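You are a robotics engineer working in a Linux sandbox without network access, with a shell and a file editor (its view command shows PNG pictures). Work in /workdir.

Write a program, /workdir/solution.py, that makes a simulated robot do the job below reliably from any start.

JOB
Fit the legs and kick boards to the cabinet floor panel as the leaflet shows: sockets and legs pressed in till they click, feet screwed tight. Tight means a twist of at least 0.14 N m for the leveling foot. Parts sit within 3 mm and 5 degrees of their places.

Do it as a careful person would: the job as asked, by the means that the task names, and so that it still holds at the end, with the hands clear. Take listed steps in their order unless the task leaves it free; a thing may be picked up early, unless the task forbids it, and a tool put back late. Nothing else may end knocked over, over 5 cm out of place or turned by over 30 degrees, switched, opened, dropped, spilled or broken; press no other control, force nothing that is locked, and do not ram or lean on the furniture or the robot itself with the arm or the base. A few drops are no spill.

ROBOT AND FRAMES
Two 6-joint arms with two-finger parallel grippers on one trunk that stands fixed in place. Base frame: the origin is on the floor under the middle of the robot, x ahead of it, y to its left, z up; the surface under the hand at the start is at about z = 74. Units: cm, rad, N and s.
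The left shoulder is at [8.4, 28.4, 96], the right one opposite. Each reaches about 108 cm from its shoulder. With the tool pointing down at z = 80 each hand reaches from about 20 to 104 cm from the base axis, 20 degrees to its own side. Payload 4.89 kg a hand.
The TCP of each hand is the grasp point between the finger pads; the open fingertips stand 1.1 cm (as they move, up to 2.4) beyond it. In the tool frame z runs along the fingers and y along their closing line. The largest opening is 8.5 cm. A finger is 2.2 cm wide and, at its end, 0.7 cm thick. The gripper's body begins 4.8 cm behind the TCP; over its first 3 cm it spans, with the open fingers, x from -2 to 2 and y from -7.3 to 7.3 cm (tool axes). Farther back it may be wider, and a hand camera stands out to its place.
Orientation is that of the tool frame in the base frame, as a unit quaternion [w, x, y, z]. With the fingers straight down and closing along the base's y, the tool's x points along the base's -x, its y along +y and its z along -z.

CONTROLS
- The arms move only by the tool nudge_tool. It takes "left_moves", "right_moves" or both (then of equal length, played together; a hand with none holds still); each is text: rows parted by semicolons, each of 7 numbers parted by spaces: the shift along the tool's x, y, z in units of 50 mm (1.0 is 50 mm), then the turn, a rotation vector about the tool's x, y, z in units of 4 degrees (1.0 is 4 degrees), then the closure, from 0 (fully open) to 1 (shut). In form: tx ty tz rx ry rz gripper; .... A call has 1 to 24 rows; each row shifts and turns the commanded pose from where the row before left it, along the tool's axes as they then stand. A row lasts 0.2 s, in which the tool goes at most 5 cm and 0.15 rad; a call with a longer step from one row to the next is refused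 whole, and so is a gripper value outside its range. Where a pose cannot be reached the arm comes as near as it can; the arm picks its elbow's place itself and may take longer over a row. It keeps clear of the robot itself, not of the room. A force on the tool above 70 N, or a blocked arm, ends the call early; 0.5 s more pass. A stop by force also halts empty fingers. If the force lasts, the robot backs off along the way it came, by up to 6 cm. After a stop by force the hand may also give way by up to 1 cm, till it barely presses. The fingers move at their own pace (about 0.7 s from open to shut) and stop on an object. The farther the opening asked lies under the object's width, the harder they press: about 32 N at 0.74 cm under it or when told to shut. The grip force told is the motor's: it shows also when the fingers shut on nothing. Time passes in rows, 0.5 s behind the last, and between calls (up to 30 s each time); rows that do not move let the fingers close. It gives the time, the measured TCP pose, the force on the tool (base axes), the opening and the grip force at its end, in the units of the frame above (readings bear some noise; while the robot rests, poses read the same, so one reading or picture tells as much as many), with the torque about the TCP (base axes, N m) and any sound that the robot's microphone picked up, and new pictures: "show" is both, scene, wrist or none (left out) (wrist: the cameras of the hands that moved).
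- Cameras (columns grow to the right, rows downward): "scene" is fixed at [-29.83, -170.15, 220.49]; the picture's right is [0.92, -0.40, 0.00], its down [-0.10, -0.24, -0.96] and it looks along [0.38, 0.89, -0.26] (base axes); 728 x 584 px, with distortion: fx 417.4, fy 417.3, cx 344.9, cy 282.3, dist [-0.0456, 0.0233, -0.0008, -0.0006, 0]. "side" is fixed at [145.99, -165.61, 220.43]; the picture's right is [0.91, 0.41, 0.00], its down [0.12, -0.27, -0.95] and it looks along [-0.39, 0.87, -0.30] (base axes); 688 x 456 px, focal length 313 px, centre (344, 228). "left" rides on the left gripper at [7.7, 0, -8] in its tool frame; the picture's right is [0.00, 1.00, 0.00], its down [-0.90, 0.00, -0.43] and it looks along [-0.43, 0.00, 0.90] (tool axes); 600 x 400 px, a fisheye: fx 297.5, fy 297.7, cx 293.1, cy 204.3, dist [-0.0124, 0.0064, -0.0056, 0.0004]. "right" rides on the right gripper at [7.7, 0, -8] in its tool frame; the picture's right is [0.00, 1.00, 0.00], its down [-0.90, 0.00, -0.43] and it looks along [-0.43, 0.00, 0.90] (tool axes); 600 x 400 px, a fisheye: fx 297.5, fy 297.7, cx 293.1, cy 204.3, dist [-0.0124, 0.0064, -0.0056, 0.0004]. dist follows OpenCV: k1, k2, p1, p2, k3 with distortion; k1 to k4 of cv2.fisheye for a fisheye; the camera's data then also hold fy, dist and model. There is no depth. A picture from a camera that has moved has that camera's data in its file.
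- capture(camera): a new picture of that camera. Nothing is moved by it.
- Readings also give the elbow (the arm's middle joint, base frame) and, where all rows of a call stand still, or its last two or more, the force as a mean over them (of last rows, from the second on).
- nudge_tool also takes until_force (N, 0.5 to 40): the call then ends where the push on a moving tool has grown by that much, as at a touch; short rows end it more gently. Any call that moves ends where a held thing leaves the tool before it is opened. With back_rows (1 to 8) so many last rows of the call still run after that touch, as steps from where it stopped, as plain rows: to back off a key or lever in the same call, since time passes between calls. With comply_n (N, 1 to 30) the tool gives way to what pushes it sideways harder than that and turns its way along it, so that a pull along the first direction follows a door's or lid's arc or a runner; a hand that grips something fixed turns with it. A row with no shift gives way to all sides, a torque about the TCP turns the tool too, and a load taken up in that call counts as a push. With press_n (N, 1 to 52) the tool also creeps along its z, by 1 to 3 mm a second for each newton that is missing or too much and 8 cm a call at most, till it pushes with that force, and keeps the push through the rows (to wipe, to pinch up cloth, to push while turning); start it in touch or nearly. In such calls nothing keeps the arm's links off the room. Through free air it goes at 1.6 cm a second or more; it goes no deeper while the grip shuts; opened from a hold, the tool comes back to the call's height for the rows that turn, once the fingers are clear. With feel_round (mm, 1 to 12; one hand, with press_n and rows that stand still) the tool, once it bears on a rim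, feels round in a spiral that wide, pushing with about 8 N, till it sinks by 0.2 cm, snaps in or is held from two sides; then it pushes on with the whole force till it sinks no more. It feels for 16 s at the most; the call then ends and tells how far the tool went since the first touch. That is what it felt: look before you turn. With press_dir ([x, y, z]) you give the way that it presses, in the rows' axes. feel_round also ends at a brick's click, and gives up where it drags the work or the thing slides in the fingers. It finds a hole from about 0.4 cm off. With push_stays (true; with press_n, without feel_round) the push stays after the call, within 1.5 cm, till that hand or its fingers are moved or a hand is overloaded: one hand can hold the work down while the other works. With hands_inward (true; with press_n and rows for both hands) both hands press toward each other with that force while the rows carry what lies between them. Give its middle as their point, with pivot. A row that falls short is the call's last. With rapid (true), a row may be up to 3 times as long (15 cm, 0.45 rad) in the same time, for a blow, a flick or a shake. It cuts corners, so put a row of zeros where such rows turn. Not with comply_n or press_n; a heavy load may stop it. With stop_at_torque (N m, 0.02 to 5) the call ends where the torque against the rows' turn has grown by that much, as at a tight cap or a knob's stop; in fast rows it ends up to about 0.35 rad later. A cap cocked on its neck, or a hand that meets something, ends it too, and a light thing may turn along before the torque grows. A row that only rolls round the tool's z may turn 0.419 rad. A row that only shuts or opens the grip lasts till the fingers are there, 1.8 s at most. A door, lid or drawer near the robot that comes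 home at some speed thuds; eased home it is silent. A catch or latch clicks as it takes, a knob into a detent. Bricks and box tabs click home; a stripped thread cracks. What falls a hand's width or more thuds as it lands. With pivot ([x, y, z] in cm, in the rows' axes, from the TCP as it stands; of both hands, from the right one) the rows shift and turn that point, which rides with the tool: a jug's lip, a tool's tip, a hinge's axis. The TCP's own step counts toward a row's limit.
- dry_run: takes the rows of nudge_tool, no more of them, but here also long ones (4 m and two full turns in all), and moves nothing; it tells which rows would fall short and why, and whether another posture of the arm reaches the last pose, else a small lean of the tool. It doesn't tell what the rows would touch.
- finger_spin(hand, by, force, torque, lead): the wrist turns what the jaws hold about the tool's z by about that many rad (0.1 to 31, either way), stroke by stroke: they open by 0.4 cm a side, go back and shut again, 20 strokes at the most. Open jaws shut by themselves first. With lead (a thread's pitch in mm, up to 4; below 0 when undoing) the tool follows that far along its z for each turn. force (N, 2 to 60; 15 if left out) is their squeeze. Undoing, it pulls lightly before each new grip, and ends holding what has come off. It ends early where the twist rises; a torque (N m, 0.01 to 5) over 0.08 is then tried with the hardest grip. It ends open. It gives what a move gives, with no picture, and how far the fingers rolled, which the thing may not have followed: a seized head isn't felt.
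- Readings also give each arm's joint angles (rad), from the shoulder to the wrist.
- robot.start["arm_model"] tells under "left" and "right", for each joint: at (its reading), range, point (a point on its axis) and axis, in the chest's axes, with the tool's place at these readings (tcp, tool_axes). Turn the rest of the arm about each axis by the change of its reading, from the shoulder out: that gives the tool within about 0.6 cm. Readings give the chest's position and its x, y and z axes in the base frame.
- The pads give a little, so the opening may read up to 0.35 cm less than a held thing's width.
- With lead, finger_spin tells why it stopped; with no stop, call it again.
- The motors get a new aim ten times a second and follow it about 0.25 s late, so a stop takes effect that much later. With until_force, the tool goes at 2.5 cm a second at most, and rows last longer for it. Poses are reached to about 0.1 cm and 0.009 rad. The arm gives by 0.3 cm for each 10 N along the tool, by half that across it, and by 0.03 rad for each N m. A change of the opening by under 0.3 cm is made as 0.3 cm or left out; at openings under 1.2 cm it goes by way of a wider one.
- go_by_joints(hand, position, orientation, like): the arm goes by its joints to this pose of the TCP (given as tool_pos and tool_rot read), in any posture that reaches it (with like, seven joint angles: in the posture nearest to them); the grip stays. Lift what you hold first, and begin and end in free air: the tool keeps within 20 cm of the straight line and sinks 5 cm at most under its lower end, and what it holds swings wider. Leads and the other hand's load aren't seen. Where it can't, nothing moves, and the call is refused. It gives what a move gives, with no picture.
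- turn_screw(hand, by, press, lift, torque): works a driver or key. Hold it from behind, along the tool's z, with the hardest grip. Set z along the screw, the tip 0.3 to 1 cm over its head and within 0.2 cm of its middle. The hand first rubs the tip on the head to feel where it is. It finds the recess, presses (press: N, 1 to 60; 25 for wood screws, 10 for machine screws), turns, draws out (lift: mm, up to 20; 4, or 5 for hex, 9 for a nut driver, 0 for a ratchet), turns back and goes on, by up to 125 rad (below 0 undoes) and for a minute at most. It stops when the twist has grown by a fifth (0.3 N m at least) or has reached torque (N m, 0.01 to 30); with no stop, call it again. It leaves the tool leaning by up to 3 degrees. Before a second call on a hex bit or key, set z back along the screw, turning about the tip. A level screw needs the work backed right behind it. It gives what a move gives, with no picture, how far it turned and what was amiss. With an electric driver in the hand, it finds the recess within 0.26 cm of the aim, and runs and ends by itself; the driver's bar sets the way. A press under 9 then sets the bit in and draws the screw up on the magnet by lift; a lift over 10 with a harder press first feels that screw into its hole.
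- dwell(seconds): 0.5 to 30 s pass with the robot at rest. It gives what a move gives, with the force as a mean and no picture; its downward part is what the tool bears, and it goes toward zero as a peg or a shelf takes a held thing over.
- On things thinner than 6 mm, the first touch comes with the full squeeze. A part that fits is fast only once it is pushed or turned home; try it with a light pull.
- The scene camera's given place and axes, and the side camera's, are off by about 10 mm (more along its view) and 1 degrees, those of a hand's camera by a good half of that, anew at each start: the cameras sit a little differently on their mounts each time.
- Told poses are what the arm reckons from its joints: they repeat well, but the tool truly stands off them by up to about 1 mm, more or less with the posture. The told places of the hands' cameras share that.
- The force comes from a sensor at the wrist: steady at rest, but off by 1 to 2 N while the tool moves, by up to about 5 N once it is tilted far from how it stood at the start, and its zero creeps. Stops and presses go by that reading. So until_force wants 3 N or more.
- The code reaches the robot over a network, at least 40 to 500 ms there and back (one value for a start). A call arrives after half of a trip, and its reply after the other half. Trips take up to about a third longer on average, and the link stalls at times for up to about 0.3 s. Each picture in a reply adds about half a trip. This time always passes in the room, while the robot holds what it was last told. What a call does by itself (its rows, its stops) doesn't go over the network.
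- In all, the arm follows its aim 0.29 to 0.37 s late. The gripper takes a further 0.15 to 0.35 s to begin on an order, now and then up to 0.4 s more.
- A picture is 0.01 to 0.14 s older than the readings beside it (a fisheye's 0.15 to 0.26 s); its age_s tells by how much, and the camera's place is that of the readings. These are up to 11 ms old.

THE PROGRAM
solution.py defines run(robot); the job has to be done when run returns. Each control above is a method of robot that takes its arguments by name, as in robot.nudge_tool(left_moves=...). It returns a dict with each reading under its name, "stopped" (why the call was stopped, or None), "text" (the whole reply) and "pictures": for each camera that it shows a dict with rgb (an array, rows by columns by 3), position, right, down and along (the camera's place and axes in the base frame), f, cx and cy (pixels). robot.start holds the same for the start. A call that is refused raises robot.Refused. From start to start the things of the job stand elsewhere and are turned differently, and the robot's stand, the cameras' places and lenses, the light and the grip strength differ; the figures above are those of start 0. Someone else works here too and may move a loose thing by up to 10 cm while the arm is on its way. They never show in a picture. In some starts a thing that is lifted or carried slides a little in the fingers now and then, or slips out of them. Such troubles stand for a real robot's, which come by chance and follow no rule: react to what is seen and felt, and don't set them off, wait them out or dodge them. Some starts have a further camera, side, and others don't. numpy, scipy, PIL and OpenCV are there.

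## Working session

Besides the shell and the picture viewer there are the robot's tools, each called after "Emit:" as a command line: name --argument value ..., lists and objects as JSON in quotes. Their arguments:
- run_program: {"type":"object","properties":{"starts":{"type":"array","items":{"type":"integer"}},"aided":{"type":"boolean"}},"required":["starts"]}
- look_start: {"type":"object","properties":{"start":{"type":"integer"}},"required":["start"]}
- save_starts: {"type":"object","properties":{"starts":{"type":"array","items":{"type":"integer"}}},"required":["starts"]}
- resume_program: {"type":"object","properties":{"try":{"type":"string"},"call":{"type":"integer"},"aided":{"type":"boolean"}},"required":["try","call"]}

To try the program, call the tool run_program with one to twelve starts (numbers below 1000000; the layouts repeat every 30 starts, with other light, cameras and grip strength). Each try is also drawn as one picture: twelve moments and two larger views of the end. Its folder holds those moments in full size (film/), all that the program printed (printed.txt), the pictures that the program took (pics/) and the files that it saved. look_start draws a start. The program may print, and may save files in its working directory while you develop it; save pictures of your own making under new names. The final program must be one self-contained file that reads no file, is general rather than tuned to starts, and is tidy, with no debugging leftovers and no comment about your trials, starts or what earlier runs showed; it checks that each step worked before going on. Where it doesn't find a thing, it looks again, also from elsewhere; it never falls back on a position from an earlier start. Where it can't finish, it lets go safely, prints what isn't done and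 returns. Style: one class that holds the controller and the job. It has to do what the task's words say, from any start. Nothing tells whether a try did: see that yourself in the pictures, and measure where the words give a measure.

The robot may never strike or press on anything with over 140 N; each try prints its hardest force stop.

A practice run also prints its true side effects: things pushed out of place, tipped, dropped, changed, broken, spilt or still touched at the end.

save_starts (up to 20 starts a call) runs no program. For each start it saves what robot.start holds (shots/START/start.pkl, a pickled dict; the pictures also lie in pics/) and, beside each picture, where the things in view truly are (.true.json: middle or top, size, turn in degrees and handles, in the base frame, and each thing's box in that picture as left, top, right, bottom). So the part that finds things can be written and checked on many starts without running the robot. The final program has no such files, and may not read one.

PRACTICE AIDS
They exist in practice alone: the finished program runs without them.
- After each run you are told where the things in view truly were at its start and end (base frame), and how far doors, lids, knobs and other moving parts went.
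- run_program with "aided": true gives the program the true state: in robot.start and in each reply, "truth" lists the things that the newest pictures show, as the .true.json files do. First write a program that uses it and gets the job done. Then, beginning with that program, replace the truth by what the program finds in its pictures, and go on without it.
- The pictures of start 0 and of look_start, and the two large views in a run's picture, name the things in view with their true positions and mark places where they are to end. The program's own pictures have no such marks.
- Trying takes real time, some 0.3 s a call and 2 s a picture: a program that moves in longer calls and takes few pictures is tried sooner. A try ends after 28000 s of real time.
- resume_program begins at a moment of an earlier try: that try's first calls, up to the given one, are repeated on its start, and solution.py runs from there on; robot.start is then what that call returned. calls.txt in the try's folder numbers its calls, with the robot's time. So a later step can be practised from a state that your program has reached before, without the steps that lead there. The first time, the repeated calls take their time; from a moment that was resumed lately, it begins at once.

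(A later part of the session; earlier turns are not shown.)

```bash
cd /workdir && cat dev/job/f_plan.py dev/hooks.py dev/build.py dev/harness.py
```

```text
# --------------------------------------------------------------------------------- grasps

CAMERA, CAMERA_AIM = np.array([7.7, 0, -8]), unit(np.array([-0.22, 0, 0.975]))
LEANS = [sign * float(angle) for angle in (10, 20, 30, 40, 50, 60, 70, 90, 110, 135) for sign in (1, -1)] + [0.0]
ARM_RADIUS, STAND_OFF, LIFT = 6.5, 7.0, 4.0
NO_LOAD = np.zeros((0, 4))


def ball_room(solids, centres, radii):
    """The least distance (up to 3 cm) of each row of balls from the solids."""
    room = np.full(centres.shape[:-1], 3.0)
    radii = np.broadcast_to(radii, room.shape)
    low, high = (bound(centres.reshape(-1, 3), 0) for bound in (np.min, np.max))
    for solid in solids:
        middle, extent = solid.pose[:3, 3], np.abs(solid.pose[:3, :3]) @ solid.half + 3
        if (np.abs(np.clip(middle, low, high) - middle) < extent + ARM_RADIUS).all():
            near = np.logical_and.reduce([np.abs(centres[..., i] - middle[i]) < radii + extent[i] for i in range(3)])
            room[near] = np.minimum(room[near], clearance([solid], centres[near]) - radii[near])
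    return room.min(-1)


def make_grips(shape, contacts, depths):
    """Tool poses in a shape's axes that grip it, at all leans about the closing line.

    A contact is a pose between the pads (y along the closing line), the width there, and the
    cost of fitting the part from that grip. A depth is how far the fingertips reach past it.
    """
    grips = []
    for (contact, width, unhandy), depth, tilt in product(contacts, depths, LEANS):
        pose = contact @ turn(Y, tilt) @ DOWN @ shift(0, 0, depth - fingertip(width))
        balls = hand_balls(width + 0.5)
        centres = place(pose @ shift(0, 0, -np.array([0, 1.5, 3])), balls[:, :3])
        if ball_room(shape.solids, centres, balls[:, 3] + 0.5 * (balls[:, 3] > 1)).min() > 0.1:
            camera_aside = np.hypot(*(place(pose, CAMERA[None])[0] - contact[:3, 3])[:2])
            grips.append((pose, width, 0.8 * (max(depths) - depth), unhandy + 3 * np.exp(-(camera_aside / 4) ** 2)))
    return Record(**dict(zip(("poses", "widths", "shallow", "unhandy"), map(np.array, zip(*grips)))))


def both_ways(contacts):
    return [(pose @ turn(Z, flip), *rest) for pose, *rest in contacts for flip in (0.0, 180.0)]


def board_grips(board):
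    middle = board.rings[:, 0].mean()
    edge = [(shift(middle, 0, 2.2) @ turn(Z, flip) @ shift(-aside, 0, 0), 1.2, unhandy)
            for flip in (0.0, 180.0) for aside, unhandy in ((2, 0), (0, 0.5))]
    rings = both_ways([(frame(ring + 0.45 * Z) @ turn(Z, 90.0), 4.1, np.inf) for ring in board.rings])
    return make_grips(board, edge + rings, (1.2,))


SOCKET.grips = make_grips(SOCKET, [(shift(0, 0, 1.1), 4.1, 0)], (0.6, 0.9, 1.2))
FOOT.grips = make_grips(FOOT, [(shift(0, 0, 1.1), 4.82, 0)], (0.3, 0.6, 0.9))
LEG.grips = make_grips(LEG, [(shift(0, 0, 2.4), 3.16, 0), (shift(0, 0, 0.5), 3.16, 0.3)], (0.7, 1.1, 1.8))
FRONT_BOARD.grips, SIDE_BOARD.grips = board_grips(FRONT_BOARD), board_grips(SIDE_BOARD)
CONNECTOR.grips = make_grips(CONNECTOR, both_ways(
    [(shift(0, 0.6, 2.6), 3.1, 0), (shift(0.8, 0.6, 2.6), 3.1, 1),
     (shift(0.6, 0, 2.6) @ turn(Z, 90.0), 3.1, 0), (shift(0.6, 0.8, 2.6) @ turn(Z, 90.0), 3.1, 1),
     (shift(0.6, 0.6, 2.6) @ turn(Z, 45.0), 4.38, 4)]), (0.5, 1.0))


def load_balls(held):
    """Small balls, in the tool's axes, on the edges of what the hand holds."""
    points = place(held.pose, held.shape.points[thinned(held.shape.points, 1.2)])
    return np.c_[points, np.full(len(points), 0.2)]


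def nearest_twin(shape, goal, pose):
    """The pose that is the same as the goal for this shape, and takes the least turning."""
    if shape.round:
        axis = np.cross(pose[:3, 2], goal[:3, 2])
        angle = np.degrees(np.arctan2(np.linalg.norm(axis), pose[:3, 2] @ goal[:3, 2]))
        return frame(goal[:3, 3], (turn(unit(axis), angle) @ pose)[:3, :3])
    return min(goal @ shape.twins, key=lambda twin: apart(twin, pose)[1])


# ------------------------------------------------------------------------------- planning

GIVE = np.array([0.015, 0.015, 0.03])
VIEW_TURNS = (turn(turn(Z, np.arange(0, 360, 15.0))[:, None, :3, 1], np.arange(0, 55, 9.0))[:, :, None]
              @ LEG.twins @ DOWN).reshape(-1, 4, 4)


def pressing(tool, force):
    """The pose to command so that the springy arm bears straight down with this force at tool."""
    return moved(tool, tool[..., :3, :3] @ (GIVE * tool[2, :3]) * -force)


def leeway(hand, tools, gap, scene, load=NO_LOAD):
    """For each tool pose: the room to the ground, the room to other things, and the joints' slack."""
    arm, balls = solve_arm(hand, tools), np.r_[hand_balls(gap), load]
    centres = np.concatenate([place(tools, balls[:, :3]), arm.balls], -2)
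    radii = np.r_[balls[:, 3] + 0.4 * (balls[:, 3] > 1), np.full(arm.balls.shape[-2], ARM_RADIUS)]
    return np.stack([ball_room(scene.ground, centres, radii), ball_room(scene.things, centres, radii),
                     arm.slack], -1)


def posture_costs(hand, tools):
    """A cost for leaning the tool; infinite where it is out of reach."""
    tilt = lean(-tools[..., :3, 2])
    return np.where((solve_arm(hand, tools).slack > 0.05) & (tilt < 72), (tilt / 32) ** 2, np.inf)


def handling_costs(hand, tools, width, opening, rise, scene):
    """A cost for taking or leaving a thing at each tool pose, where it rises or sinks so far."""
    costs = posture_costs(hand, tools)
    good = np.isfinite(costs)
    if good.any():
        empty = tools[good, None] @ shift(0, 0, -np.array([0, 1.5, 3.5, STAND_OFF]))
        laden = raised(tools[good, None], np.array([0, 1.5, rise / 2, rise]))
        ground_room, room, slack = np.minimum(leeway(hand, empty, opening, scene).min(1),
                                              leeway(hand, laden, width, scene).min(1)).T
        narrow = 6 * np.maximum(0.9 - room, 0) ** 2 + 25 * np.maximum(0.3 - slack, 0) ** 2
        costs[good] += np.where((ground_room > 0.08) & (room > 0.15) & (slack > 0.05), narrow, np.inf)
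    return costs


def roll_costs(hand, before, after):
    """A small cost for the wrist's roll between each pair of tool poses."""
    rolls = [solve_arm(hand, tools).angles[:, 3] for tools in (before, after)]
    return 0.08 * np.abs(rolls[0][:, None] - rolls[1])


def least_costs(hand, shape, poses):
    """For each pose of a shape and each of its grips, the least cost of the arm's posture."""
    return posture_costs(hand, (poses[:, None] @ shape.twins)[:, :, None] @ shape.grips.poses).min(1)


def plan_transfer(hand, now, thing, target, scene, margin, limit):
    """The cheapest grip, with the tool poses for taking a thing and leaving it at one of the
    target's poses; None if all cost more than the limit."""
    shape, grips, best = thing.shape, thing.shape.grips, None
    grip_costs = grips.shallow + (grips.unhandy if target.final else 0)
    bounds = (grip_costs + least_costs(hand, shape, thing.pose[None])[0]
              + (least_costs(hand, shape, target.poses) + target.costs[:, None]).min(0))
    goals = (target.poses[:, None] @ shape.twins).reshape(-1, 4, 4)
    for index in np.argsort(bounds):
        if bounds[index] > limit - 0.2:
            break
        picks, puts = thing.pose @ shape.twins @ grips.poses[index], goals @ grips.poses[index]
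        sizes = grips.widths[index], grips.widths[index] + margin
        pick_costs = handling_costs(hand, picks, *sizes, LIFT, scene) + roll_costs(hand, now[None], picks)[0]
        if pick_costs.min() + grip_costs[index] < limit:
            put_costs = handling_costs(hand, puts, *sizes, target.rise, scene)
            if shape is FOOT and target.final:
                put_costs += 12 / max(np.isfinite(put_costs).sum(), 0.5)
            costs = (grip_costs[index] + pick_costs[:, None] + roll_costs(hand, picks, puts)
                     + put_costs + np.repeat(target.costs, len(shape.twins)))
            pick, put = np.unravel_index(costs.argmin(), costs.shape)
            if costs[pick, put] < limit:
                limit = costs[pick, put]
                best = Record(hand=hand, thing=thing, cost=limit, pick=picks[pick], final=target.final,
                              goal=puts[put] @ inverse(picks[pick]) @ thing.pose, width=sizes[0], opening=sizes[1])
    return best


def resting_places(shape, fixtures, scene):
    """Poses in which a shape can be put down on the panel or the rack, clear of other things."""
    spots = {"panel": list(product((0, 5), (0, -4, 4))), "rack": list(product((0, -9, 9), (4, 9)))}
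    poses = []
    for fixture, rest in product(fixtures, shape.rests[:2]):
        half = fixture.shape.solids[0].half
        yaws = np.zeros(1) if shape.round and rest[2, 2] > 0.99 else np.arange(0, 360, 45.0)
        for x, y in spots.get(fixture.shape.name, ()):
            placed = shift(x, y, half[2]) @ turn(Z, yaws) @ rest
            points = place(placed, shape.body[:120])
            supported = ((np.abs(points[..., :2]) < half[:2]).all(-1) | (points[..., 2] > half[2] + 2)).all(-1)
            free = ball_room(scene.things, place(fixture.pose, points), 0) > 1.2
            poses += list(fixture.pose @ placed[supported & free])
    return np.array(poses).reshape(-1, 4, 4)


def sweep(hand, start, end):
    """Poses along a straight line, with the wrist's angles changing evenly."""
    angles = solve_arm(hand, np.array([start, end])).angles

    def poses(count):
        share = np.linspace(0, 1, count + 1)[:, None]
        return frame(start[:3, 3] + share * (end - start)[:3, 3],
                     wrist_rotation(hand, angles[0] + share * (angles[1] - angles[0])))

    probe = poses(8)
    length, degrees = 8 * np.max([apart(*pair) for pair in zip(probe, probe[1:])], 0)
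    return poses(int(np.ceil(max(length / 4, degrees / 7.6, 1))))[1:]


def plan_route(hand, start, end, gap, scene, load):
    """Three stretches (up, across, down) that lead from start to end clear of everything, or None."""
    wanted = np.array([1.0, 1.3, 0.0])
    at_ends = np.minimum(leeway(hand, np.array([start, end]), gap, scene, load) - [0.15, 0.15, 0.02], wanted)
    axis = PAN_AXIS[:2] * [1, SIDE[hand]]
    for rise, radius in sorted(product((0, 2.5, 5, 8, 12, 17, 24), (120, 92, 84, 76, 66)),
                               key=lambda pair: pair[0] + max(100 - pair[1], 0) / 2):
        corners = []
        for pose in (start, end):
            out = pose[:2, 3] - axis
            height = max(pose[2, 3], min(start[2, 3], end[2, 3]) + rise)
            corners.append(frame([*(axis + out * min(1, radius / np.linalg.norm(out))), height], pose[:3, :3]))
        stretches = between(start, corners[0], 2), sweep(hand, *corners), between(corners[1], end, 2)
        if all((leeway(hand, poses, gap, scene, load) >= least).all()
               for poses, least in zip(stretches, (at_ends[0], np.r_[wanted[:2], at_ends[:, 2].min()], at_ends[1]))):
            return stretches
    return None


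def plan_view(hand, target, distance, azimuth, slant, lowest, gap, scene, load):
    """The tool pose, no lower than lowest, that best shows a point from about that direction."""
    wish = turn(Z, float(azimuth))
    back = -VIEW_TURNS[:, :3, :3] @ CAMERA_AIM
    tools = moved(VIEW_TURNS, target + distance * back - VIEW_TURNS[:, :3, :3] @ CAMERA)
    tools = moved(tools, back * (np.maximum(lowest - tools[:, 2, 3], 0) / back[:, 2])[:, None])
    off = np.degrees(np.arccos(np.clip(back @ (wish @ turn(Y, float(slant)))[:3, 2], -1, 1)))
    costs = ((off / 10) ** 2 + 3 * (1 - tools[:, :3, 0] @ wish[:3, 0]) + posture_costs(hand, tools) / 2
             + 20 * hidden(scene.things, target + 3 * back, target + distance * back))
    for batch in np.array_split(np.argsort(costs)[:np.isfinite(costs).sum()], 30):
        if len(batch):
            free = (leeway(hand, tools[batch], gap, scene, load) > [2, 2, 0.12]).all(-1)
            if free.any():
                return tools[batch][free][0]
    return None
# logging subclass
LOG=open('log.txt','w',buffering=1) if os.path.basename(os.getcwd()).count('_start') else sys.stdout
def log(a,*w): print(f'[{a.robot.n:4d} {a.readings["clock"]:6.1f} {time.process_time():5.0f}]',*w,file=LOG)
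def overlay(view,items,name,others=()):
    if LOG is sys.stdout: return
    im=cv2.resize((255*(view.shot[0]['rgb']/255.)**.7).astype('uint8'),None,fx=1.5,fy=1.5,interpolation=cv2.INTER_CUBIC)
    for k,(shape,pose) in enumerate(items):
        p=outline(view,shape,pose,others)[0]
        for u in (project(view,p)+.5)*1.5-.5: cv2.circle(im,(int(u[0]*16),int(u[1]*16)),14,[(255,0,0),(0,255,0),(0,255,255),(255,0,255)][k%4],-1,cv2.LINE_AA,4)
    os.makedirs('ov',exist_ok=True); cv2.imwrite(f'ov/{name}.jpg',im[::-1,::-1,::-1])
_agreement=agreement; _outline_fit=outline_fit; SCORES=[]
def outline_fit(*a,**k):
    r=_outline_fit(*a,**k); SCORES.append(r); return r
def agreement(*a,**k):
    r=_agreement(*a,**k); SCORES[-1]=r; return r
def near_truth(a,shape,pose):
    key={'panel':'panel','front board':'front','side board':'side','connector':'connector','leg':'cabinet leg','socket':'socket','foot':'foot'}.get(shape.name)
    T=[t for t in a.robot.__dict__.get('seen',[]) if key and key in t['name']]
    if not T: return ''
    c=place(pose,np.array([{'front board':[0,2.62,0],'side board':[0,2.62,0],'connector':[.6,.6,0]}.get(shape.name,[0,0,0.])]))[0]
    t=min(T,key=lambda t:np.linalg.norm(c-t['centre'])); return f"| truth d {c-t['centre']} yaw {t['yaw']} tilt {t['tilt']}"
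class Dev(Assembler):
    verbose=0
    def state(s,tag=''): log(s,tag,s.hand[0],'p',s.tool()[:3,3],'F',s.reading('contact_force'),'T',s.reading('wrist_torque'),'gap',s.reading('finger_gap'),(s.readings['stopped'] or '').replace('the force on the tool changed by as much as was asked','force').replace('the commanded pose now lies on the row','')[8:70])
    def follow(s,poses,settle=2,**stops):
        before=s.sounds
        try: r=super().follow(poses,settle,**stops)
        except RuntimeError: s.state('  LOST'); raise
        if s.sounds!=before: log(s,'  sound',s.sounds[len(before):])
        if (getattr(s,'verbose',0) or not r) and not getattr(s,'quiet',0): s.state('  row'+(' STOP' if not r else '')+f' err {np.array(apart(s.tool(),poses[-1]))}')
        return r
    def look(s): s.lastview=super().look(); return s.lastview
    def find_panel(s): super().find_panel(); log(s,'panel',pstr(s.panel.pose),round(s.panel.score,2),near_truth(s,PANEL,s.panel.pose))
    def calibrate_camera(s):
        r=super().calibrate_camera(); c=s.cameras[s.hand]; d=difference(np.eye(4),c.correction); log(s,'cal',s.hand,len(r),d[:3],np.degrees(d[3:]),c.wood,pstr(s.panel.pose)); return r
    def survey(s,*a,**k):
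        super().survey(*a,**k); log(s,'survey',s.hand,' '.join(f'{n}:{t.score:.2f}' for n,t in s.fixed.items()))
        for t in s.loose:
            if (t.shape.name in('socket','foot'))==(s.hand=='left'): log(s,'     ',t.shape.name,pstr(t.pose),round(t.score,2))
    def inspect(s,t):
        p=t.pose; super().inspect(t); log(s,'inspect',t.shape.name,pstr(t.pose),round(t.score,2),'moved',np.array(apart(p,t.pose)),near_truth(s,t.shape,t.pose)); overlay(s.lastview,[(t.shape,t.pose)],f'{s.robot.n:04d}_inspect')
    def choose(s,spot):
        t=time.process_time(); p=super().choose(spot)
        if p:
            g=inverse(p.thing.pose)@p.pick
            log(s,'plan',p.hand,p.thing.shape.name,pstr(p.thing.pose),f'cost {p.cost:.1f} final {p.final} open {p.opening:.1f} lean {lean(-p.pick[:3,2]):.0f}->{lean(-(p.goal@g)[:3,2]):.0f} cam {place(g,CAMERA[None])[0]} tcp {g[:3,3]} goal {p.goal[:3,3]} ({time.process_time()-t:.1f}s)')
        return p
    def take(s,plan):
        p=plan.thing.pose; n=len(SCORES); s.lastview=None
        try: r=super().take(plan); return r
        finally:
            if s.lastview: log(s,'take',pstr(plan.thing.pose),'moved',np.array(apart(p,plan.thing.pose)),'score',np.array(SCORES[n:]),'gap',s.reading('finger_gap'),s.reading('grasp_force'),'F',s.reading('contact_force'),near_truth(s,plan.thing.shape,plan.thing.pose)); overlay(s.lastview,[(plan.thing.shape,plan.thing.pose)],f'{s.robot.n:04d}_take')
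    def sight_held(s,view):
        p=s.held.pose
        try: return super().sight_held(view)
        finally: d=difference(p,s.held.pose); log(s,'  held d',d[:3],np.degrees(d[3:]),f'score {SCORES[-1]:.2f}',near_truth(s,s.held.shape,s.tool()@s.held.pose))
    def sight_panel(s,views,wide=False):
        p=s.panel.pose; r=super().sight_panel(views,wide); d=difference(p,s.panel.pose); log(s,'  panel d',d[:3],np.degrees(d[3:]),f'score {SCORES[-1]:.2f}',near_truth(s,PANEL,s.panel.pose))
        if views: overlay(views[-1],[(s.assembly(),s.panel.pose)]+([(s.held.shape,s.tool()@s.held.pose)] if s.held else []),f'{s.robot.n:04d}_aim')
        return r
    def sight_part(s,spot,views):
        n=len(SCORES); r=super().sight_part(spot,views); log(s,'  part',spot.shape.name,r,np.array(SCORES[n:]),'' if r is None else pstr(inverse(spot.pose)@spot.part)); return r
    def boards_offset(s,*a): r=super().boards_offset(*a); log(s,'  boards offset',r); return r
    def enter(s,spot,goal):
        s.verbose=0; r=super().enter(spot,goal); log(s,'enter',r,f'{s.height_above(goal)-spot.entry:.2f}','lined',s.lined); return r
    def secure(s,spot,seat): s.seat=seat; r=super().secure(spot,seat); log(s,'secure',r); return r
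    def aim_by_sight(s,*a): s.verbose=0; return super().aim_by_sight(*a)
    def screw_in(s,*a): s.verbose=1; r=super().screw_in(*a); log(s,'screwed',r); return r
    def push_home(s,*a): s.verbose=1; return super().push_home(*a)
    def let_go(s):
        if s.held and s.held.entered: log(s,f'  release at {s.height_above(s.seat):.2f}')
        s.verbose=0; super().let_go()
    def save(s,name):
        if LOG is not sys.stdout: Pk(open(f'st_{s.robot.n:04d}_{name}.pkl','wb')).dump({k:v for k,v in s.__dict__.items() if k not in('robot','lastview')})
    def fit(s,spot):
        log(s,'=====',spot.shape.name,spot.pose[:2,3]); s.verbose=0; s.save(spot.shape.name.replace(' ',''))
        super().fit(spot)
    def work(s,n):
        if n>=int(os.environ.get('MAXT',3)): raise KeyboardInterrupt('too many troubles')
        try: super().work(n)
        except (RuntimeError,s.robot.Refused) as e: log(s,'TROUBLE',e); s.verbose=0; raise
    def line_up(s,goal):
        v=s.verbose; s.verbose=0; r=super().line_up(goal); s.verbose=v
        d=difference(goal,s.tool()@s.held.pose); s.lined=f'{d[:3]} {np.degrees(d[3:])}'
        return r
    def sink(s,depth,force,step=.1):
        v=s.verbose; s.verbose=0; s.quiet=1; r=super().sink(depth,force,step); s.verbose=v; s.quiet=0
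        s.state(f'  sink {depth:.2f} {force} '+('free' if r else 'stop')); return r
def dev_run(robot):
    a=Dev(Proxy(robot))
    try: a.do_job(); log(a,'DONE',[s.done for s in a.spots].count(True))
    except BaseException: log(a,traceback.format_exc()); print(traceback.format_exc()[-600:])
import sys,glob,shutil,os,time
if sys.argv[1:]==['dev']:
    d='/workdir/dev/snap/'+time.strftime('%d%H%M%S'); shutil.copytree('/workdir/dev/job',d)
    open('/workdir/solution.py','w').write(f"import os, sys\nos.environ['JOBDIR']={d!r}\nsys.path.insert(0,'/workdir/dev')\nfrom harness import dev_run as run\n")
else:
    open('/workdir/solution.py','w').write(''.join(open(f).read() for f in sorted(glob.glob('/workdir/dev/job/[a-z]_*.py'))))
"""dev harness: runs the job pieces with logging. Everything is recorded for offline replay."""
import os
os.environ['OMP_NUM_THREADS']='1'; os.environ['OPENBLAS_NUM_THREADS']='1'
import glob, pickle, sys, time, traceback, gzip
_src=os.environ.get('JOBDIR','/workdir/dev/job')
for _f in sorted(glob.glob(_src+'/[a-z]_*.py')): exec(compile(open(_f).read(),os.path.basename(_f),'exec'))
cv2.setNumThreads(1)
np.set_printoptions(precision=2,suppress=True,linewidth=200)
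SHAPES={k.name:k for k in (PANEL,TRAY,RACK,LEAFLET,SOCKET,LEG,FOOT,FRONT_BOARD,SIDE_BOARD,CONNECTOR)}
class Proxy:
    def __init__(s,robot): s.r=robot; s.start=robot.start; s.Refused=robot.Refused; s.n=0; s.f=open('calls.pkl','wb'); s.truth={}; pickle.dump(('start',{},{k:v for k,v in robot.start.items() if k!='pictures'}),s.f)
    def __getattr__(s,name):
        def call(**kw):
            r=getattr(s.r,name)(**kw); s.n+=1; pickle.dump((name,kw,r),s.f); s.f.flush()
            if r.get('truth'): s.seen=r['truth']
            return r
        return call
class Replay:
    class Refused(Exception): pass
    def __init__(s,d):
        s.f=open(d+'/calls.pkl','rb'); s.start=pickle.load(s.f)[2]; s.n=0; s.seen=[]
    def __getattr__(s,name):
        def call(**kw):
            try: n,k,r=pickle.load(s.f)
            except EOFError: raise SystemExit('end of record')
            s.n+=1
            if n!=name: raise SystemExit(f'diverged at {s.n}: {name} vs {n}')
            if r.get('truth'): s.seen=r['truth']
            return r
        return call
def pstr(p): return f'{p[:3,3]} tilt {lean(p[:3,2]):.1f} az {heading(p[:3,2] if lean(p[:3,2])>8 else p[:3,0]):.1f}'
class Pk(pickle.Pickler):
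    def persistent_id(s,o): return o.name if type(o) is Record and getattr(o,'name',None) in SHAPES and o is SHAPES[o.name] else None
class Upk(pickle.Unpickler):
    def persistent_load(s,n): return SHAPES[n]
def load_state(path,robot=None):
    a=Assembler.__new__(Assembler); a.__dict__.update(Upk(open(path,'rb')).load()); a.robot=robot; return a
exec(open('/workdir/dev/hooks.py').read())
```

```bash
cd /workdir && sed -n '/^\[ 6[0-9][0-9]/,$p' runs/014_start0/log.txt | cut -c1-200 | tail -n 110
```

```text
[ 600 1571.8   145]   row err [0.15 0.16] l p [72.29 -0.64 86.36] F [0.8 0.8 0.3] T [-0.08  0.16  0.02] gap 6.01 
[ 601 1573.3   145]   row err [0.08 0.16] l p [72.34 -0.49 86.52] F [ 0.1  0.4 -0.2] T [-0.03  0.04  0.03] gap 6.01 
[ 602 1574.8   145]   row err [0.07 0.16] l p [72.34 -0.5  86.51] F [ 0.2  0.5 -0.5] T [-0.05  0.06  0.02] gap 6.01 
[ 603 1577.2   145]   row err [0.08 0.26] l p [72.31 -0.54 86.54] F [0.3 0.5 0.1] T [-0.07  0.08  0.01] gap 4.75 
[ 604 1578.7   145]   row err [0.01 0.  ] l p [72.31 -0.53 86.54] F [0.4 0.7 0.1] T [-0.07  0.11  0.01] gap 6.01 
[ 605 1580.2   145]   row err [0.01 0.  ] l p [72.31 -0.53 86.54] F [0.4 0.7 0. ] T [-0.07  0.1   0.01] gap 6.01 
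[ 606 1581.7   145]   row err [0.01 0.  ] l p [72.31 -0.53 86.54] F [ 0.6  0.7 -0.1] T [-0.07  0.13  0.01] gap 6.01 
[ 607 1584.1   145]   row err [0.02 0.  ] l p [72.31 -0.53 86.56] F [0.1 1.  2.5] T [-0.11  0.09  0.01] gap 4.75 
[ 608 1585.6   145]   row err [0.11 0.  ] l p [72.32 -0.52 86.45] F [ 0.4  0.7 -0.2] T [-0.05  0.1   0.02] gap 6.01 
[ 609 1587.1   145]   row err [0.07 0.  ] l p [72.33 -0.52 86.63] F [ 0.3  0.8 -0.4] T [-0.08  0.08  0.02] gap 6.01 
[ 610 1588.6   145]   row err [0.06 0.  ] l p [72.33 -0.52 86.62] F [ 0.4  0.8 -0.3] T [-0.08  0.1   0.02] gap 6.01 
[ 611 1591.2   145]   row err [0.09 0.16] l p [72.33 -0.52 86.65] F [ 0.3  0.7 -0.1] T [-0.08  0.07  0.02] gap 4.75 
[ 612 1592.6   145]   row err [0.01 0.  ] l p [72.33 -0.51 86.64] F [ 0.3  0.9 -0.2] T [-0.1   0.08  0.02] gap 6.01 
[ 613 1594.3   145]   row err [0.01 0.  ] l p [72.33 -0.52 86.64] F [ 0.4  0.8 -0.3] T [-0.08  0.1   0.02] gap 6.01 
[ 614 1595.8   145]   row err [0.01 0.  ] l p [72.33 -0.52 86.64] F [ 0.4  0.6 -0.3] T [-0.06  0.09  0.01] gap 6.01 
[ 615 1598.4   145]   row err [0.02 0.  ] l p [72.33 -0.51 86.67] F [ 0.4  0.8 -0.1] T [-0.09  0.09  0.02] gap 4.75 
[ 616 1599.9   145]   row err [0.01 0.  ] l p [72.33 -0.51 86.66] F [ 0.4  0.8 -0.3] T [-0.09  0.1   0.01] gap 6.01 
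[ 617 1601.4   145]   row err [0.01 0.  ] l p [72.33 -0.51 86.66] F [ 0.5  0.7 -0.5] T [-0.07  0.11  0.01] gap 6.01 
[ 618 1602.9   145]   row err [0.01 0.  ] l p [72.33 -0.51 86.66] F [ 0.5  0.6 -0.5] T [-0.05  0.11  0.01] gap 6.01 
[ 619 1605.3   145]   row err [0.02 0.  ] l p [72.31 -0.5  86.68] F [ 0.6  0.7 -0.3] T [-0.09  0.12  0.01] gap 4.75 
[ 620 1606.8   145]   row err [0.01 0.47] l p [72.3  -0.51 86.68] F [ 0.4  0.4 -0.7] T [-0.03  0.1   0.02] gap 6.01 
[ 621 1608.3   145]   row err [0.   0.11] l p [72.31 -0.5  86.68] F [ 0.3  0.9 -0.8] T [-0.08  0.09  0.01] gap 6.01 
[ 622 1609.9   145]   row err [0.01 0.11] l p [72.31 -0.5  86.67] F [ 0.   0.6 -0.7] T [-0.04  0.05  0.01] gap 6.01 
[ 623 1612.4   145]   row err [0.02 0.11] l p [72.31 -0.5  86.7 ] F [-0.2  0.6  1.9] T [-0.05  0.06  0.01] gap 4.75 
[ 624 1613.9   145]   row err [0.09 0.  ] l p [72.33 -0.52 86.61] F [ 0.6  0.6 -0.7] T [-0.06  0.14  0.02] gap 6.01 
[ 625 1615.4   145]   row err [0.02 0.  ] l p [72.31 -0.52 86.7 ] F [ 0.3  0.6 -0.7] T [-0.06  0.1   0.02] gap 6.01 
[ 626 1616.9   145]   row err [0.02 0.  ] l p [72.31 -0.52 86.7 ] F [ 0.2  0.8 -0.6] T [-0.08  0.09  0.01] gap 6.01 
[ 627 1619.5   145]   row err [0.03 0.  ] l p [72.31 -0.52 86.72] F [ 0.2  0.8 -0.6] T [-0.09  0.09  0.02] gap 4.75 
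[ 628 1621.0   145]   row err [0.01 0.  ] l p [72.3  -0.52 86.72] F [ 0.3  0.6 -0.4] T [-0.07  0.1   0.03] gap 6.01 
[ 629 1622.5   145]   row err [0.01 0.  ] l p [72.3  -0.52 86.72] F [-0.1  0.7 -0.7] T [-0.07  0.06  0.03] gap 6.01 
[ 630 1624.0   145]   row err [0.01 0.  ] l p [72.3  -0.52 86.72] F [ 0.   0.8 -0.5] T [-0.09  0.06  0.02] gap 6.01 
[ 631 1626.6   145]   row err [0.02 0.  ] l p [72.3  -0.52 86.74] F [-0.2  0.7 -0.6] T [-0.09  0.03  0.02] gap 4.75 
[ 632 1628.3   145]   row err [0. 0.] l p [72.3  -0.52 86.74] F [ 0.   0.6 -0.7] T [-0.06  0.06  0.02] gap 6.01 
[ 633 1629.8   145]   row err [0. 0.] l p [72.3  -0.52 86.74] F [ 0.2  0.6 -0.8] T [-0.06  0.08  0.02] gap 6.01 
[ 634 1631.3   145]   row err [0. 0.] l p [72.3  -0.52 86.74] F [ 0.   0.5 -0.6] T [-0.04  0.06  0.02] gap 6.01 
[ 635 1633.8   145]   row err [0.01 0.  ] l p [72.3  -0.52 86.75] F [ 0.   0.7 -0.5] T [-0.08  0.05  0.02] gap 4.75 
[ 636 1635.2   145]   row err [0. 0.] l p [72.3  -0.52 86.75] F [-0.1  0.7 -0.5] T [-0.07  0.05  0.03] gap 6.01 
[ 637 1636.7   145]   row err [0. 0.] l p [72.3  -0.52 86.75] F [ 0.2  0.5 -0.7] T [-0.06  0.1   0.03] gap 6.01 
[ 638 1638.2   146]   row err [0. 0.] l p [72.3  -0.52 86.75] F [-0.1  0.8 -0.5] T [-0.09  0.05  0.02] gap 6.01 
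[ 639 1640.8   146]   row err [0.02 0.  ] l p [72.3  -0.52 86.77] F [-0.1  0.8  2.3] T [-0.07  0.08  0.02] gap 4.75 
[ 640 1642.3   146]   row err [0.05 0.  ] l p [72.29 -0.51 86.72] F [ 0.2  0.8 -0.3] T [-0.09  0.08  0.04] gap 6.01 
[ 641 1643.8   146]   row err [0.05 0.  ] l p [72.29 -0.51 86.72] F [ 0.1  0.7 -0.4] T [-0.07  0.07  0.04] gap 6.01 
[ 642 1645.3   146]   row err [0.05 0.  ] l p [72.29 -0.51 86.72] F [ 0.1  0.8 -0.3] T [-0.09  0.07  0.03] gap 6.01 
[ 643 1648.0   146]   row err [0.03 0.11] l p [72.29 -0.51 86.74] F [ 0.2  0.8 -0.1] T [-0.08  0.07  0.03] gap 4.75 
[ 644 1649.5   146]   row err [0. 0.] l p [72.29 -0.51 86.74] F [ 0.3  0.5 -0.3] T [-0.05  0.1   0.03] gap 6.01 
[ 645 1651.0   146]   row err [0. 0.] l p [72.29 -0.51 86.74] F [ 0.1  0.7 -0.3] T [-0.07  0.06  0.04] gap 6.01 
[ 646 1652.5   146]   row err [0. 0.] l p [72.29 -0.51 86.74] F [ 0.   0.7 -0.4] T [-0.08  0.06  0.04] gap 6.01 
[ 647 1654.9   146]   row err [0.02 0.  ] l p [72.29 -0.51 86.76] F [ 0.1  0.7 -0.2] T [-0.08  0.07  0.03] gap 4.75 
[ 648 1656.3   146]   row err [0. 0.] l p [72.29 -0.51 86.76] F [ 0.   0.8 -0.3] T [-0.08  0.06  0.03] gap 6.01 
[ 649 1657.8   146]   row err [0. 0.] l p [72.29 -0.51 86.76] F [ 0.2  0.9 -0.3] T [-0.11  0.08  0.03] gap 6.01 
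[ 650 1659.3   146]   row err [0. 0.] l p [72.29 -0.51 86.76] F [ 0.3  0.6 -0.4] T [-0.06  0.09  0.04] gap 6.01 
[ 651 1661.7   146]   row err [0.02 0.  ] l p [72.29 -0.51 86.78] F [ 0.   0.8 -0.3] T [-0.08  0.04  0.04] gap 4.75 
[ 652 1663.4   146]   row err [0. 0.] l p [72.29 -0.51 86.78] F [ 0.   0.6 -0.4] T [-0.06  0.05  0.04] gap 6.01 
[ 653 1664.9   146]   row err [0. 0.] l p [72.29 -0.51 86.78] F [-0.3  0.8 -0.4] T [-0.09  0.02  0.04] gap 6.01 
[ 654 1666.4   146]   row err [0. 0.] l p [72.29 -0.51 86.78] F [ 0.   0.8 -0.7] T [-0.08  0.06  0.03] gap 6.01 
[ 655 1669.0   146]   row err [0.02 0.  ] l p [72.29 -0.51 86.8 ] F [-0.2  0.6 -0.4] T [-0.07  0.04  0.04] gap 4.75 
[ 656 1670.5   146]   row err [0. 0.] l p [72.29 -0.51 86.8 ] F [-0.2  0.9 -0.5] T [-0.1   0.02  0.04] gap 6.01 
[ 657 1672.0   146]   row err [0. 0.] l p [72.29 -0.51 86.8 ] F [ 0.1  0.9 -0.4] T [-0.11  0.07  0.04] gap 6.01 
[ 658 1673.5   146]   row err [0. 0.] l p [72.29 -0.51 86.8 ] F [-0.1  0.7 -0.3] T [-0.08  0.04  0.04] gap 6.01 
[ 659 1676.1   146]   row err [0.03 0.  ] l p [72.29 -0.5  86.83] F [-0.1  0.9  2.4] T [-0.09  0.06  0.04] gap 4.75 
[ 660 1678.2   146]   row err [0.33 0.39] l p [72.31 -0.31 86.8 ] F [ 5.3 -4.9  2. ] T [-0.06  0.2   0.07] gap 4.75 
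[ 661 1680.2   146]   row err [0.34 0.3 ] l p [72.31 -0.32 86.8 ] F [0.4 0.6 0. ] T [-0.04  0.11  0.03] gap 6.01 
[ 662 1681.7   146]   row err [0.36 0.16] l p [72.18 -0.04 86.6 ] F [0.  0.7 0.2] T [-0.06  0.03  0.03] gap 6.01 
[ 663 1684.0   146]   row err [0.33 0.31] l p [72.2  -0.21 86.42] F [-0.1  0.7 -0.9] T [-0.08  0.02  0.02] gap 6.01 
[ 664 1686.3   146]   row err [0.28 0.57] l p [72.14 -0.3  86.46] F [-2.2 -3.5  1.3] T [-0.25  0.06  0.01] gap 4.75 
[ 665 1688.3   146]   row err [0.   0.11] l p [72.14 -0.3  86.46] F [-0.2  1.1 -1. ] T [-0.12  0.01  0.04] gap 6.01 
[ 666 1689.8   146]   row err [0.14 0.36] l p [72.19 -0.21 86.37] F [-0.4  0.5 -0.4] T [-0.03 -0.01  0.04] gap 6.01 
[ 667 1691.2   146]   row err [0.13 0.36] l p [72.19 -0.21 86.38] F [-0.2  0.8 -0.3] T [-0.07  0.    0.03] gap 6.01 
[ 668 1693.7   146]   row err [0.06 0.42] l p [72.12 -0.26 86.42] F [-1.1 -1.9 -0.6] T [-0.11  0.02  0.04] gap 4.75 
[ 669 1695.3   146]   row err [0.09 0.  ] l p [72.18 -0.19 86.43] F [-0.3  0.6 -0.7] T [-0.05  0.    0.05] gap 6.01 
[ 670 1696.8   146]   row err [0.03 0.  ] l p [72.14 -0.26 86.4 ] F [ 0.   0.8 -0.5] T [-0.07  0.04  0.04] gap 6.01 
[ 671 1698.3   146]   row err [0.03 0.  ] l p [72.14 -0.26 86.4 ] F [ 0.   0.7 -0.6] T [-0.08  0.05  0.04] gap 6.01 
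[ 672 1700.9   146]   row err [0.02 0.16] l p [72.14 -0.26 86.43] F [-0.2  0.9 -0.8] T [-0.08  0.02  0.04] gap 4.75 
[ 673 1702.6   146]   row err [0. 0.] l p [72.14 -0.26 86.43] F [ 0.   0.7 -0.5] T [-0.06  0.05  0.04] gap 6.01 
[ 674 1704.2   146]   row err [0. 0.] l p [72.14 -0.26 86.43] F [-0.2  0.8 -0.6] T [-0.08  0.02  0.04] gap 6.01 
[ 675 1705.7   146]   row err [0. 0.] l p [72.14 -0.26 86.43] F [-0.4  0.7 -0.7] T [-0.07  0.    0.04] gap 6.01 
[ 676 1708.3   146]   row err [0.02 0.16] l p [72.14 -0.26 86.45] F [-0.2  0.9  2. ] T [-0.06  0.05  0.04] gap 4.75 
[ 677 1710.0   146]   row err [0.04 0.  ] l p [72.13 -0.25 86.41] F [ 0.4  0.8 -0.3] T [-0.08  0.12  0.04] gap 6.01 
[ 678 1711.5   146]   row err [0.04 0.  ] l p [72.13 -0.25 86.41] F [ 0.1  0.8 -0.5] T [-0.07  0.08  0.03] gap 6.01 
[ 679 1713.0   146]   row err [0.04 0.  ] l p [72.13 -0.25 86.41] F [ 0.2  0.9 -0.3] T [-0.09  0.1   0.04] gap 6.01 
[ 680 1715.3   146]   row err [0.02 0.  ] l p [72.13 -0.25 86.43] F [ 0.1  0.9 -0.5] T [-0.1   0.08  0.04] gap 4.75 
[ 681 1716.8   146]   row err [0.01 0.  ] l p [72.14 -0.25 86.43] F [ 0.2  0.9 -0.2] T [-0.09  0.09  0.04] gap 6.01 
[ 682 1718.3   146]   row err [0.01 0.  ] l p [72.14 -0.25 86.43] F [ 0.3  0.9 -0.3] T [-0.1   0.1   0.04] gap 6.01 
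[ 683 1719.8   146]   row err [0.01 0.  ] l p [72.14 -0.25 86.43] F [ 0.1  0.9 -0.4] T [-0.09  0.08  0.05] gap 6.01 
[ 684 1722.2   146]   row err [0.02 0.  ] l p [72.14 -0.25 86.45] F [ 0.1  1.  -0.3] T [-0.12  0.11  0.04] gap 4.75 
[ 684 1722.2   146]   release at -0.65
[ 686 1726.6   146] screwed False
[ 686 1726.6   146] secure False
[ 688 1732.1   146]   panel d [-0.37 -0.28  0.07] [0.08 0.12 1.62] score 0.60 | truth d [-0.04 -0.02  0.1 ] yaw -91.0 tilt 0
[ 688 1732.1   146]   part foot 0.1405356021378168 [0.71 0.74 0.31 0.22] [ 0.06 -0.02  0.14] tilt 0.2 az 0.0
[ 693 1743.5   147] take [72.48 -0.53 85.04] tilt 0.2 az -0.9 moved [0.02 0.27] score [0.64] gap 4.79 31.6 F [-0.3  1.1 -0.1] | truth d [ 0.08 -0.03  0.04] yaw 70.0 tilt 0
[ 694 1749.2   147]   row STOP err [ 0.2  24.74] l p [72.36 -0.53 87.26] F [ 0.8  1.  -0.5] T [-0.06  0.07 -0.12] gap 4.79 in row 23 (left hand): the torque grew by the amount asked; th
[ 695 1750.7   147]   row err [0.12 0.82] l p [72.36 -0.52 87.25] F [0.1 1.  2.1] T [-0.06  0.1   0.25] gap 4.79 
[ 696 1752.2   147]   row err [0.13 0.96] l p [72.36 -0.51 87.25] F [0.  1.2 2.5] T [-0.13  0.06  0.28] gap 4.79 
[ 697 1753.7   147]   row err [0.12 1.66] l p [72.36 -0.5  87.24] F [0.2 1.  2.6] T [-0.12  0.08  0.67] gap 4.75 
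[ 698 1755.2   147]   row err [0.02 0.64] l p [72.35 -0.5  87.11] F [ 0.1  1.1 -0.3] T [-0.12  0.06  0.03] gap 6.04 
[ 700 1759.2   147] screwed True
[ 702 1766.7   147] DONE 15
```

```bash
cd /workdir && awk '/===== foot/{n++} n==4' runs/014_start0/log.txt | cut -c1-200 | head -n 60; tail -n 8 runs/014_start0/calls.txt | cut -c1-300
```

```text
[ 501 1343.5   144] ===== foot [-8.5  9.5]
[ 501 1343.5   144] plan left foot [75.09 31.63 76.54] tilt 0.0 az 91.0 cost 0.6 final True open 6.8 lean 0->0 cam [-7.44  1.99 10.29] tcp [ 0.   -0.    2.29] goal [73.02  0.05 84.81] (0.1s)
[ 506 1356.2   144] take [75.14 31.6  76.55] tilt 0.2 az 91.3 moved [0.06 0.34] score [0.7] gap 4.72 31.4 F [-0.3  0.5  2.6] | truth d [-0.06  0.1   0.05] yaw -92.0 tilt 0
[ 509 1362.2   144]   held d [ 0.05 -0.12  0.01] [-0.34  0.04 -0.  ] score 0.78 | truth d [ 0.03 -0.08  0.04] yaw -111.0 tilt 0
[ 509 1362.2   145]   panel d [-0.08 -0.09 -0.02] [ 0.02  0.05 -0.45] score 0.65 | truth d [ 0.03 -0.04  0.03] yaw -92.0 tilt 0
[ 513 1372.1   145]   sink 0.96 5 free l p [72.93  0.13 88.4 ] F [-0.1  0.5  3.7] T [0.05 0.22 0.02] gap 4.72 
[ 513 1372.1   145] enter True -0.52 lined [-0.01  0.02  0.01] [-0.15 -0.08 -0.51]
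[ 514 1373.8   145]   sink 0.60 4 stop l p [72.93  0.13 88.4 ] F [ 0.8 -0.3  0.4] T [0.07 0.15 0.03] gap 4.72 in row 5 (left hand): force; 's line, as far along as the tool
[ 516 1382.3   145]   row err [0.18 0.28] l p [73.03  0.01 88.13] F [-2.1  8.4  5.6] T [-0.19  0.25  0.06] gap 4.72 
[ 517 1384.3   145]   row err [0.19 0.28] l p [73.03  0.02 88.14] F [ 0.6  0.3 -0.5] T [-0.01  0.15  0.02] gap 6.01 
[ 518 1385.8   145]   row err [0.28 0.  ] l p [72.96 -0.21 87.98] F [ 0.   0.8 -0.4] T [-0.1   0.05  0.02] gap 6.01 
[ 520 1396.6   145]   row err [0.26 0.13] l p [72.81 -0.32 87.85] F [ 0.5  0.7 -0.8] T [-0.07  0.13  0.02] gap 6.01 
[ 521 1399.1   145]   row err [0.19 0.34] l p [72.99 -0.16 88.  ] F [4.  4.3 2.5] T [-0.09  0.07  0.01] gap 4.69 
[ 523 1409.7   145]   row err [0.15 0.28] l p [73.01 -0.1  87.62] F [0.1 5.4 8.2] T [-0.02 -0.13  0.05] gap 4.69 
[ 524 1412.0   145]   row err [0.15 0.28] l p [73.   -0.1  87.61] F [0.2 0.9 0. ] T [-0.1   0.08  0.03] gap 6.07 
[ 525 1413.6   145]   row err [0.44 0.  ] l p [72.92 -0.28 87.23] F [-0.1  0.6 -0.4] T [-0.04  0.04  0.01] gap 6.07 
[ 527 1424.3   145]   row err [0.43 0.5 ] l p [72.66 -0.26 86.83] F [ 0.6  0.5 -0.3] T [-0.04  0.14  0.  ] gap 6.07 
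[ 528 1426.9   145]   row err [0.31 0.1 ] l p [72.78 -0.14 86.92] F [3.4 3.6 1.3] T [ 0.07 -0.03 -0.04] gap 4.69 
[ 530 1437.9   145]   row err [0.17 0.15] l p [73.05 -0.24 86.59] F [1.5 5.4 4.2] T [-0.04  0.15  0.03] gap 4.69 
[ 531 1439.8   145]   row err [0.17 0.23] l p [73.05 -0.24 86.59] F [-0.1  0.6 -0.4] T [-0.06  0.04  0.02] gap 6.04 
[ 532 1441.3   145]   row err [0.38 0.16] l p [72.85 -0.43 86.33] F [ 0.5  0.7 -0.3] T [-0.08  0.12  0.02] gap 6.04 
[ 534 1452.1   145]   row err [0.4  0.33] l p [72.4  -0.37 86.04] F [-0.2  0.8 -0.3] T [-0.08  0.04  0.02] gap 6.04 
[ 535 1454.7   145]   row err [0.12 0.29] l p [72.55 -0.22 86.22] F [ 4.   3.7 -0.1] T [-0.11 -0.07  0.04] gap 4.69 
[ 536 1456.6   145]   row err [0.01 0.  ] l p [72.56 -0.21 86.22] F [ 0.3  0.5 -0.3] T [-0.03  0.09  0.01] gap 6.04 
[ 537 1458.1   145]   row err [0.27 0.  ] l p [72.41 -0.41 86.09] F [ 0.3  1.1 -0.4] T [-0.13  0.09  0.01] gap 6.04 
[ 538 1459.8   145]   row err [0.29 0.07] l p [72.3  -0.65 85.93] F [ 0.6  0.8 -0.1] T [-0.08  0.13  0.02] gap 6.04 
[ 539 1462.4   145]   row err [0.06 0.07] l p [72.43 -0.49 86.13] F [3.2 4.  2.8] T [-0.05  0.03 -0.02] gap 4.75 
[ 540 1464.3   145]   row err [0.01 0.  ] l p [72.43 -0.48 86.14] F [-0.2  0.9  0.1] T [-0.1   0.01  0.01] gap 6.01 
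[ 541 1465.8   145]   row err [0.24 0.  ] l p [72.37 -0.64 85.95] F [-0.5  1.2 -0.3] T [-0.15 -0.03  0.02] gap 6.01 
[ 542 1467.3   145]   row err [0.24 0.  ] l p [72.37 -0.63 85.95] F [-0.2  1.  -0.3] T [-0.12  0.    0.02] gap 6.01 
[ 543 1469.7   145]   row err [0.03 0.16] l p [72.41 -0.51 86.13] F [0.5 5.2 3.5] T [-0.04  0.09  0.03] gap 4.75 
[ 544 1471.8   145]   row err [0.01 0.11] l p [72.41 -0.5  86.13] F [ 0.2  0.4 -0.3] T [-0.04  0.07  0.01] gap 6.01 
[ 545 1473.3   145]   row err [0.28 0.11] l p [72.34 -0.69 85.93] F [0.5 0.7 0.3] T [-0.04  0.13  0.01] gap 6.01 
[ 546 1474.8   145]   row err [0.27 0.11] l p [72.34 -0.68 85.93] F [0.1 0.6 0.1] T [-0.04  0.08  0.01] gap 6.01 
[ 547 1477.4   145]   row err [0.13 0.11] l p [72.44 -0.61 86.06] F [3.8 1.3 1.3] T [-0.04  0.07  0.  ] gap 4.75 
[ 548 1479.3   145]   row err [0.01 0.  ] l p [72.45 -0.61 86.06] F [ 0.1  0.6 -0.5] T [-0.05  0.06  0.01] gap 6.01 
[ 549 1480.8   145]   row err [0.19 0.11] l p [72.28 -0.67 85.98] F [ 0.1  0.6 -0.2] T [-0.05  0.06  0.  ] gap 6.01 
[ 550 1482.3   145]   row err [0.18 0.  ] l p [72.29 -0.67 85.97] F [-0.1  0.8 -0.2] T [-0.07  0.02  0.  ] gap 6.01 
[ 551 1484.9   145]   row err [0.09 0.16] l p [72.36 -0.58 86.03] F [0.2 4.3 1.9] T [-0.13 -0.06 -0.01] gap 4.75 
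[ 552 1486.4   145]   row err [0.14 0.  ] l p [72.32 -0.69 85.95] F [0.2 0.8 0.1] T [-0.12  0.09  0.  ] gap 6.01 
[ 553 1488.0   145]   row err [0.02 0.  ] l p [72.37 -0.57 86.04] F [ 0.3  0.6 -0.5] T [-0.06  0.09  0.  ] gap 6.01 
[ 554 1489.4   145]   row err [0.02 0.  ] l p [72.37 -0.57 86.04] F [ 0.4  0.9 -0.3] T [-0.1  0.1  0. ] gap 6.01 
[ 555 1492.0   145]   row err [0.04 0.11] l p [72.38 -0.57 86.06] F [0.3 0.7 2.2] T [-0.06  0.13 -0.02] gap 4.75 
[ 556 1493.5   145]   row err [0.03 0.  ] l p [72.37 -0.56 86.03] F [ 0.3  1.  -0.4] T [-0.11  0.1   0.  ] gap 6.01 
[ 557 1495.0   145]   row err [0.02 0.  ] l p [72.37 -0.56 86.04] F [ 0.4  0.9 -0.3] T [-0.09  0.1   0.01] gap 6.01 
[ 558 1496.5   145]   row err [0.02 0.  ] l p [72.37 -0.56 86.04] F [ 0.4  0.6 -0.2] T [-0.06  0.11  0.01] gap 6.01 
[ 559 1499.2   145]   row err [0.01 0.11] l p [72.37 -0.56 86.06] F [ 0.   0.5 -0.3] T [-0.05  0.07  0.01] gap 4.75 
[ 560 1500.7   145]   row err [0. 0.] l p [72.37 -0.56 86.06] F [ 0.2  0.5 -0.3] T [-0.04  0.09  0.  ] gap 6.01 
[ 561 1502.2   145]   row err [0. 0.] l p [72.37 -0.56 86.06] F [ 0.3  0.6 -0.1] T [-0.05  0.1   0.01] gap 6.01 
[ 562 1503.7   145]   row err [0. 0.] l p [72.37 -0.56 86.06] F [ 0.2  0.8 -0.2] T [-0.08  0.09  0.01] gap 6.01 
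[ 563 1506.2   145]   row err [0.02 0.11] l p [72.37 -0.56 86.08] F [ 0.1  0.8 -0.3] T [-0.1   0.08  0.01] gap 4.75 
[ 564 1507.7   145]   row err [0.   0.11] l p [72.37 -0.56 86.08] F [ 0.   0.7 -0.5] T [-0.07  0.06  0.01] gap 6.01 
[ 565 1509.2   145]   row err [0.   0.11] l p [72.37 -0.56 86.08] F [ 0.1  0.5 -0.3] T [-0.05  0.07  0.01] gap 6.01 
[ 566 1510.7   145]   row err [0.   0.11] l p [72.37 -0.56 86.08] F [ 0.3  0.7 -0.4] T [-0.06  0.1   0.01] gap 6.01 
[ 567 1513.3   145]   row err [0.05 0.  ] l p [72.36 -0.58 86.12] F [-0.1  0.9  2.2] T [-0.09  0.1   0.01] gap 4.75 
[ 568 1514.8   145]   row err [0.13 0.  ] l p [72.37 -0.57 85.99] F [ 0.2  0.4 -0.1] T [-0.04  0.09  0.02] gap 6.01 
[ 569 1516.3   145]   row err [0.1  0.16] l p [72.38 -0.58 86.22] F [-0.1  0.7 -0.5] T [-0.08  0.04  0.  ] gap 6.01 
[ 570 1517.8   145]   row err [0.1 0. ] l p [72.38 -0.58 86.22] F [ 0.   0.7 -0.6] T [-0.07  0.05  0.01] gap 6.01 
[ 571 1520.4   145]   row err [0.12 0.16] l p [72.38 -0.58 86.24] F [-0.4  0.7  2.1] T [-0.06  0.03  0.01] gap 4.75 
[ 572 1522.0   145]   row err [0.12 0.  ] l p [72.39 -0.57 86.12] F [ 0.2  0.7 -0.6] T [-0.08  0.08  0.  ] gap 6.01 
695 1750.7 s nudge_tool
696 1752.2 s nudge_tool
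697 1753.7 s nudge_tool
698 1755.2 s nudge_tool
699 1756.3 s nudge_tool
700 1759.2 s nudge_tool
701 1764.8 s nudge_tool
702 1766.7 s nudge_tool
```

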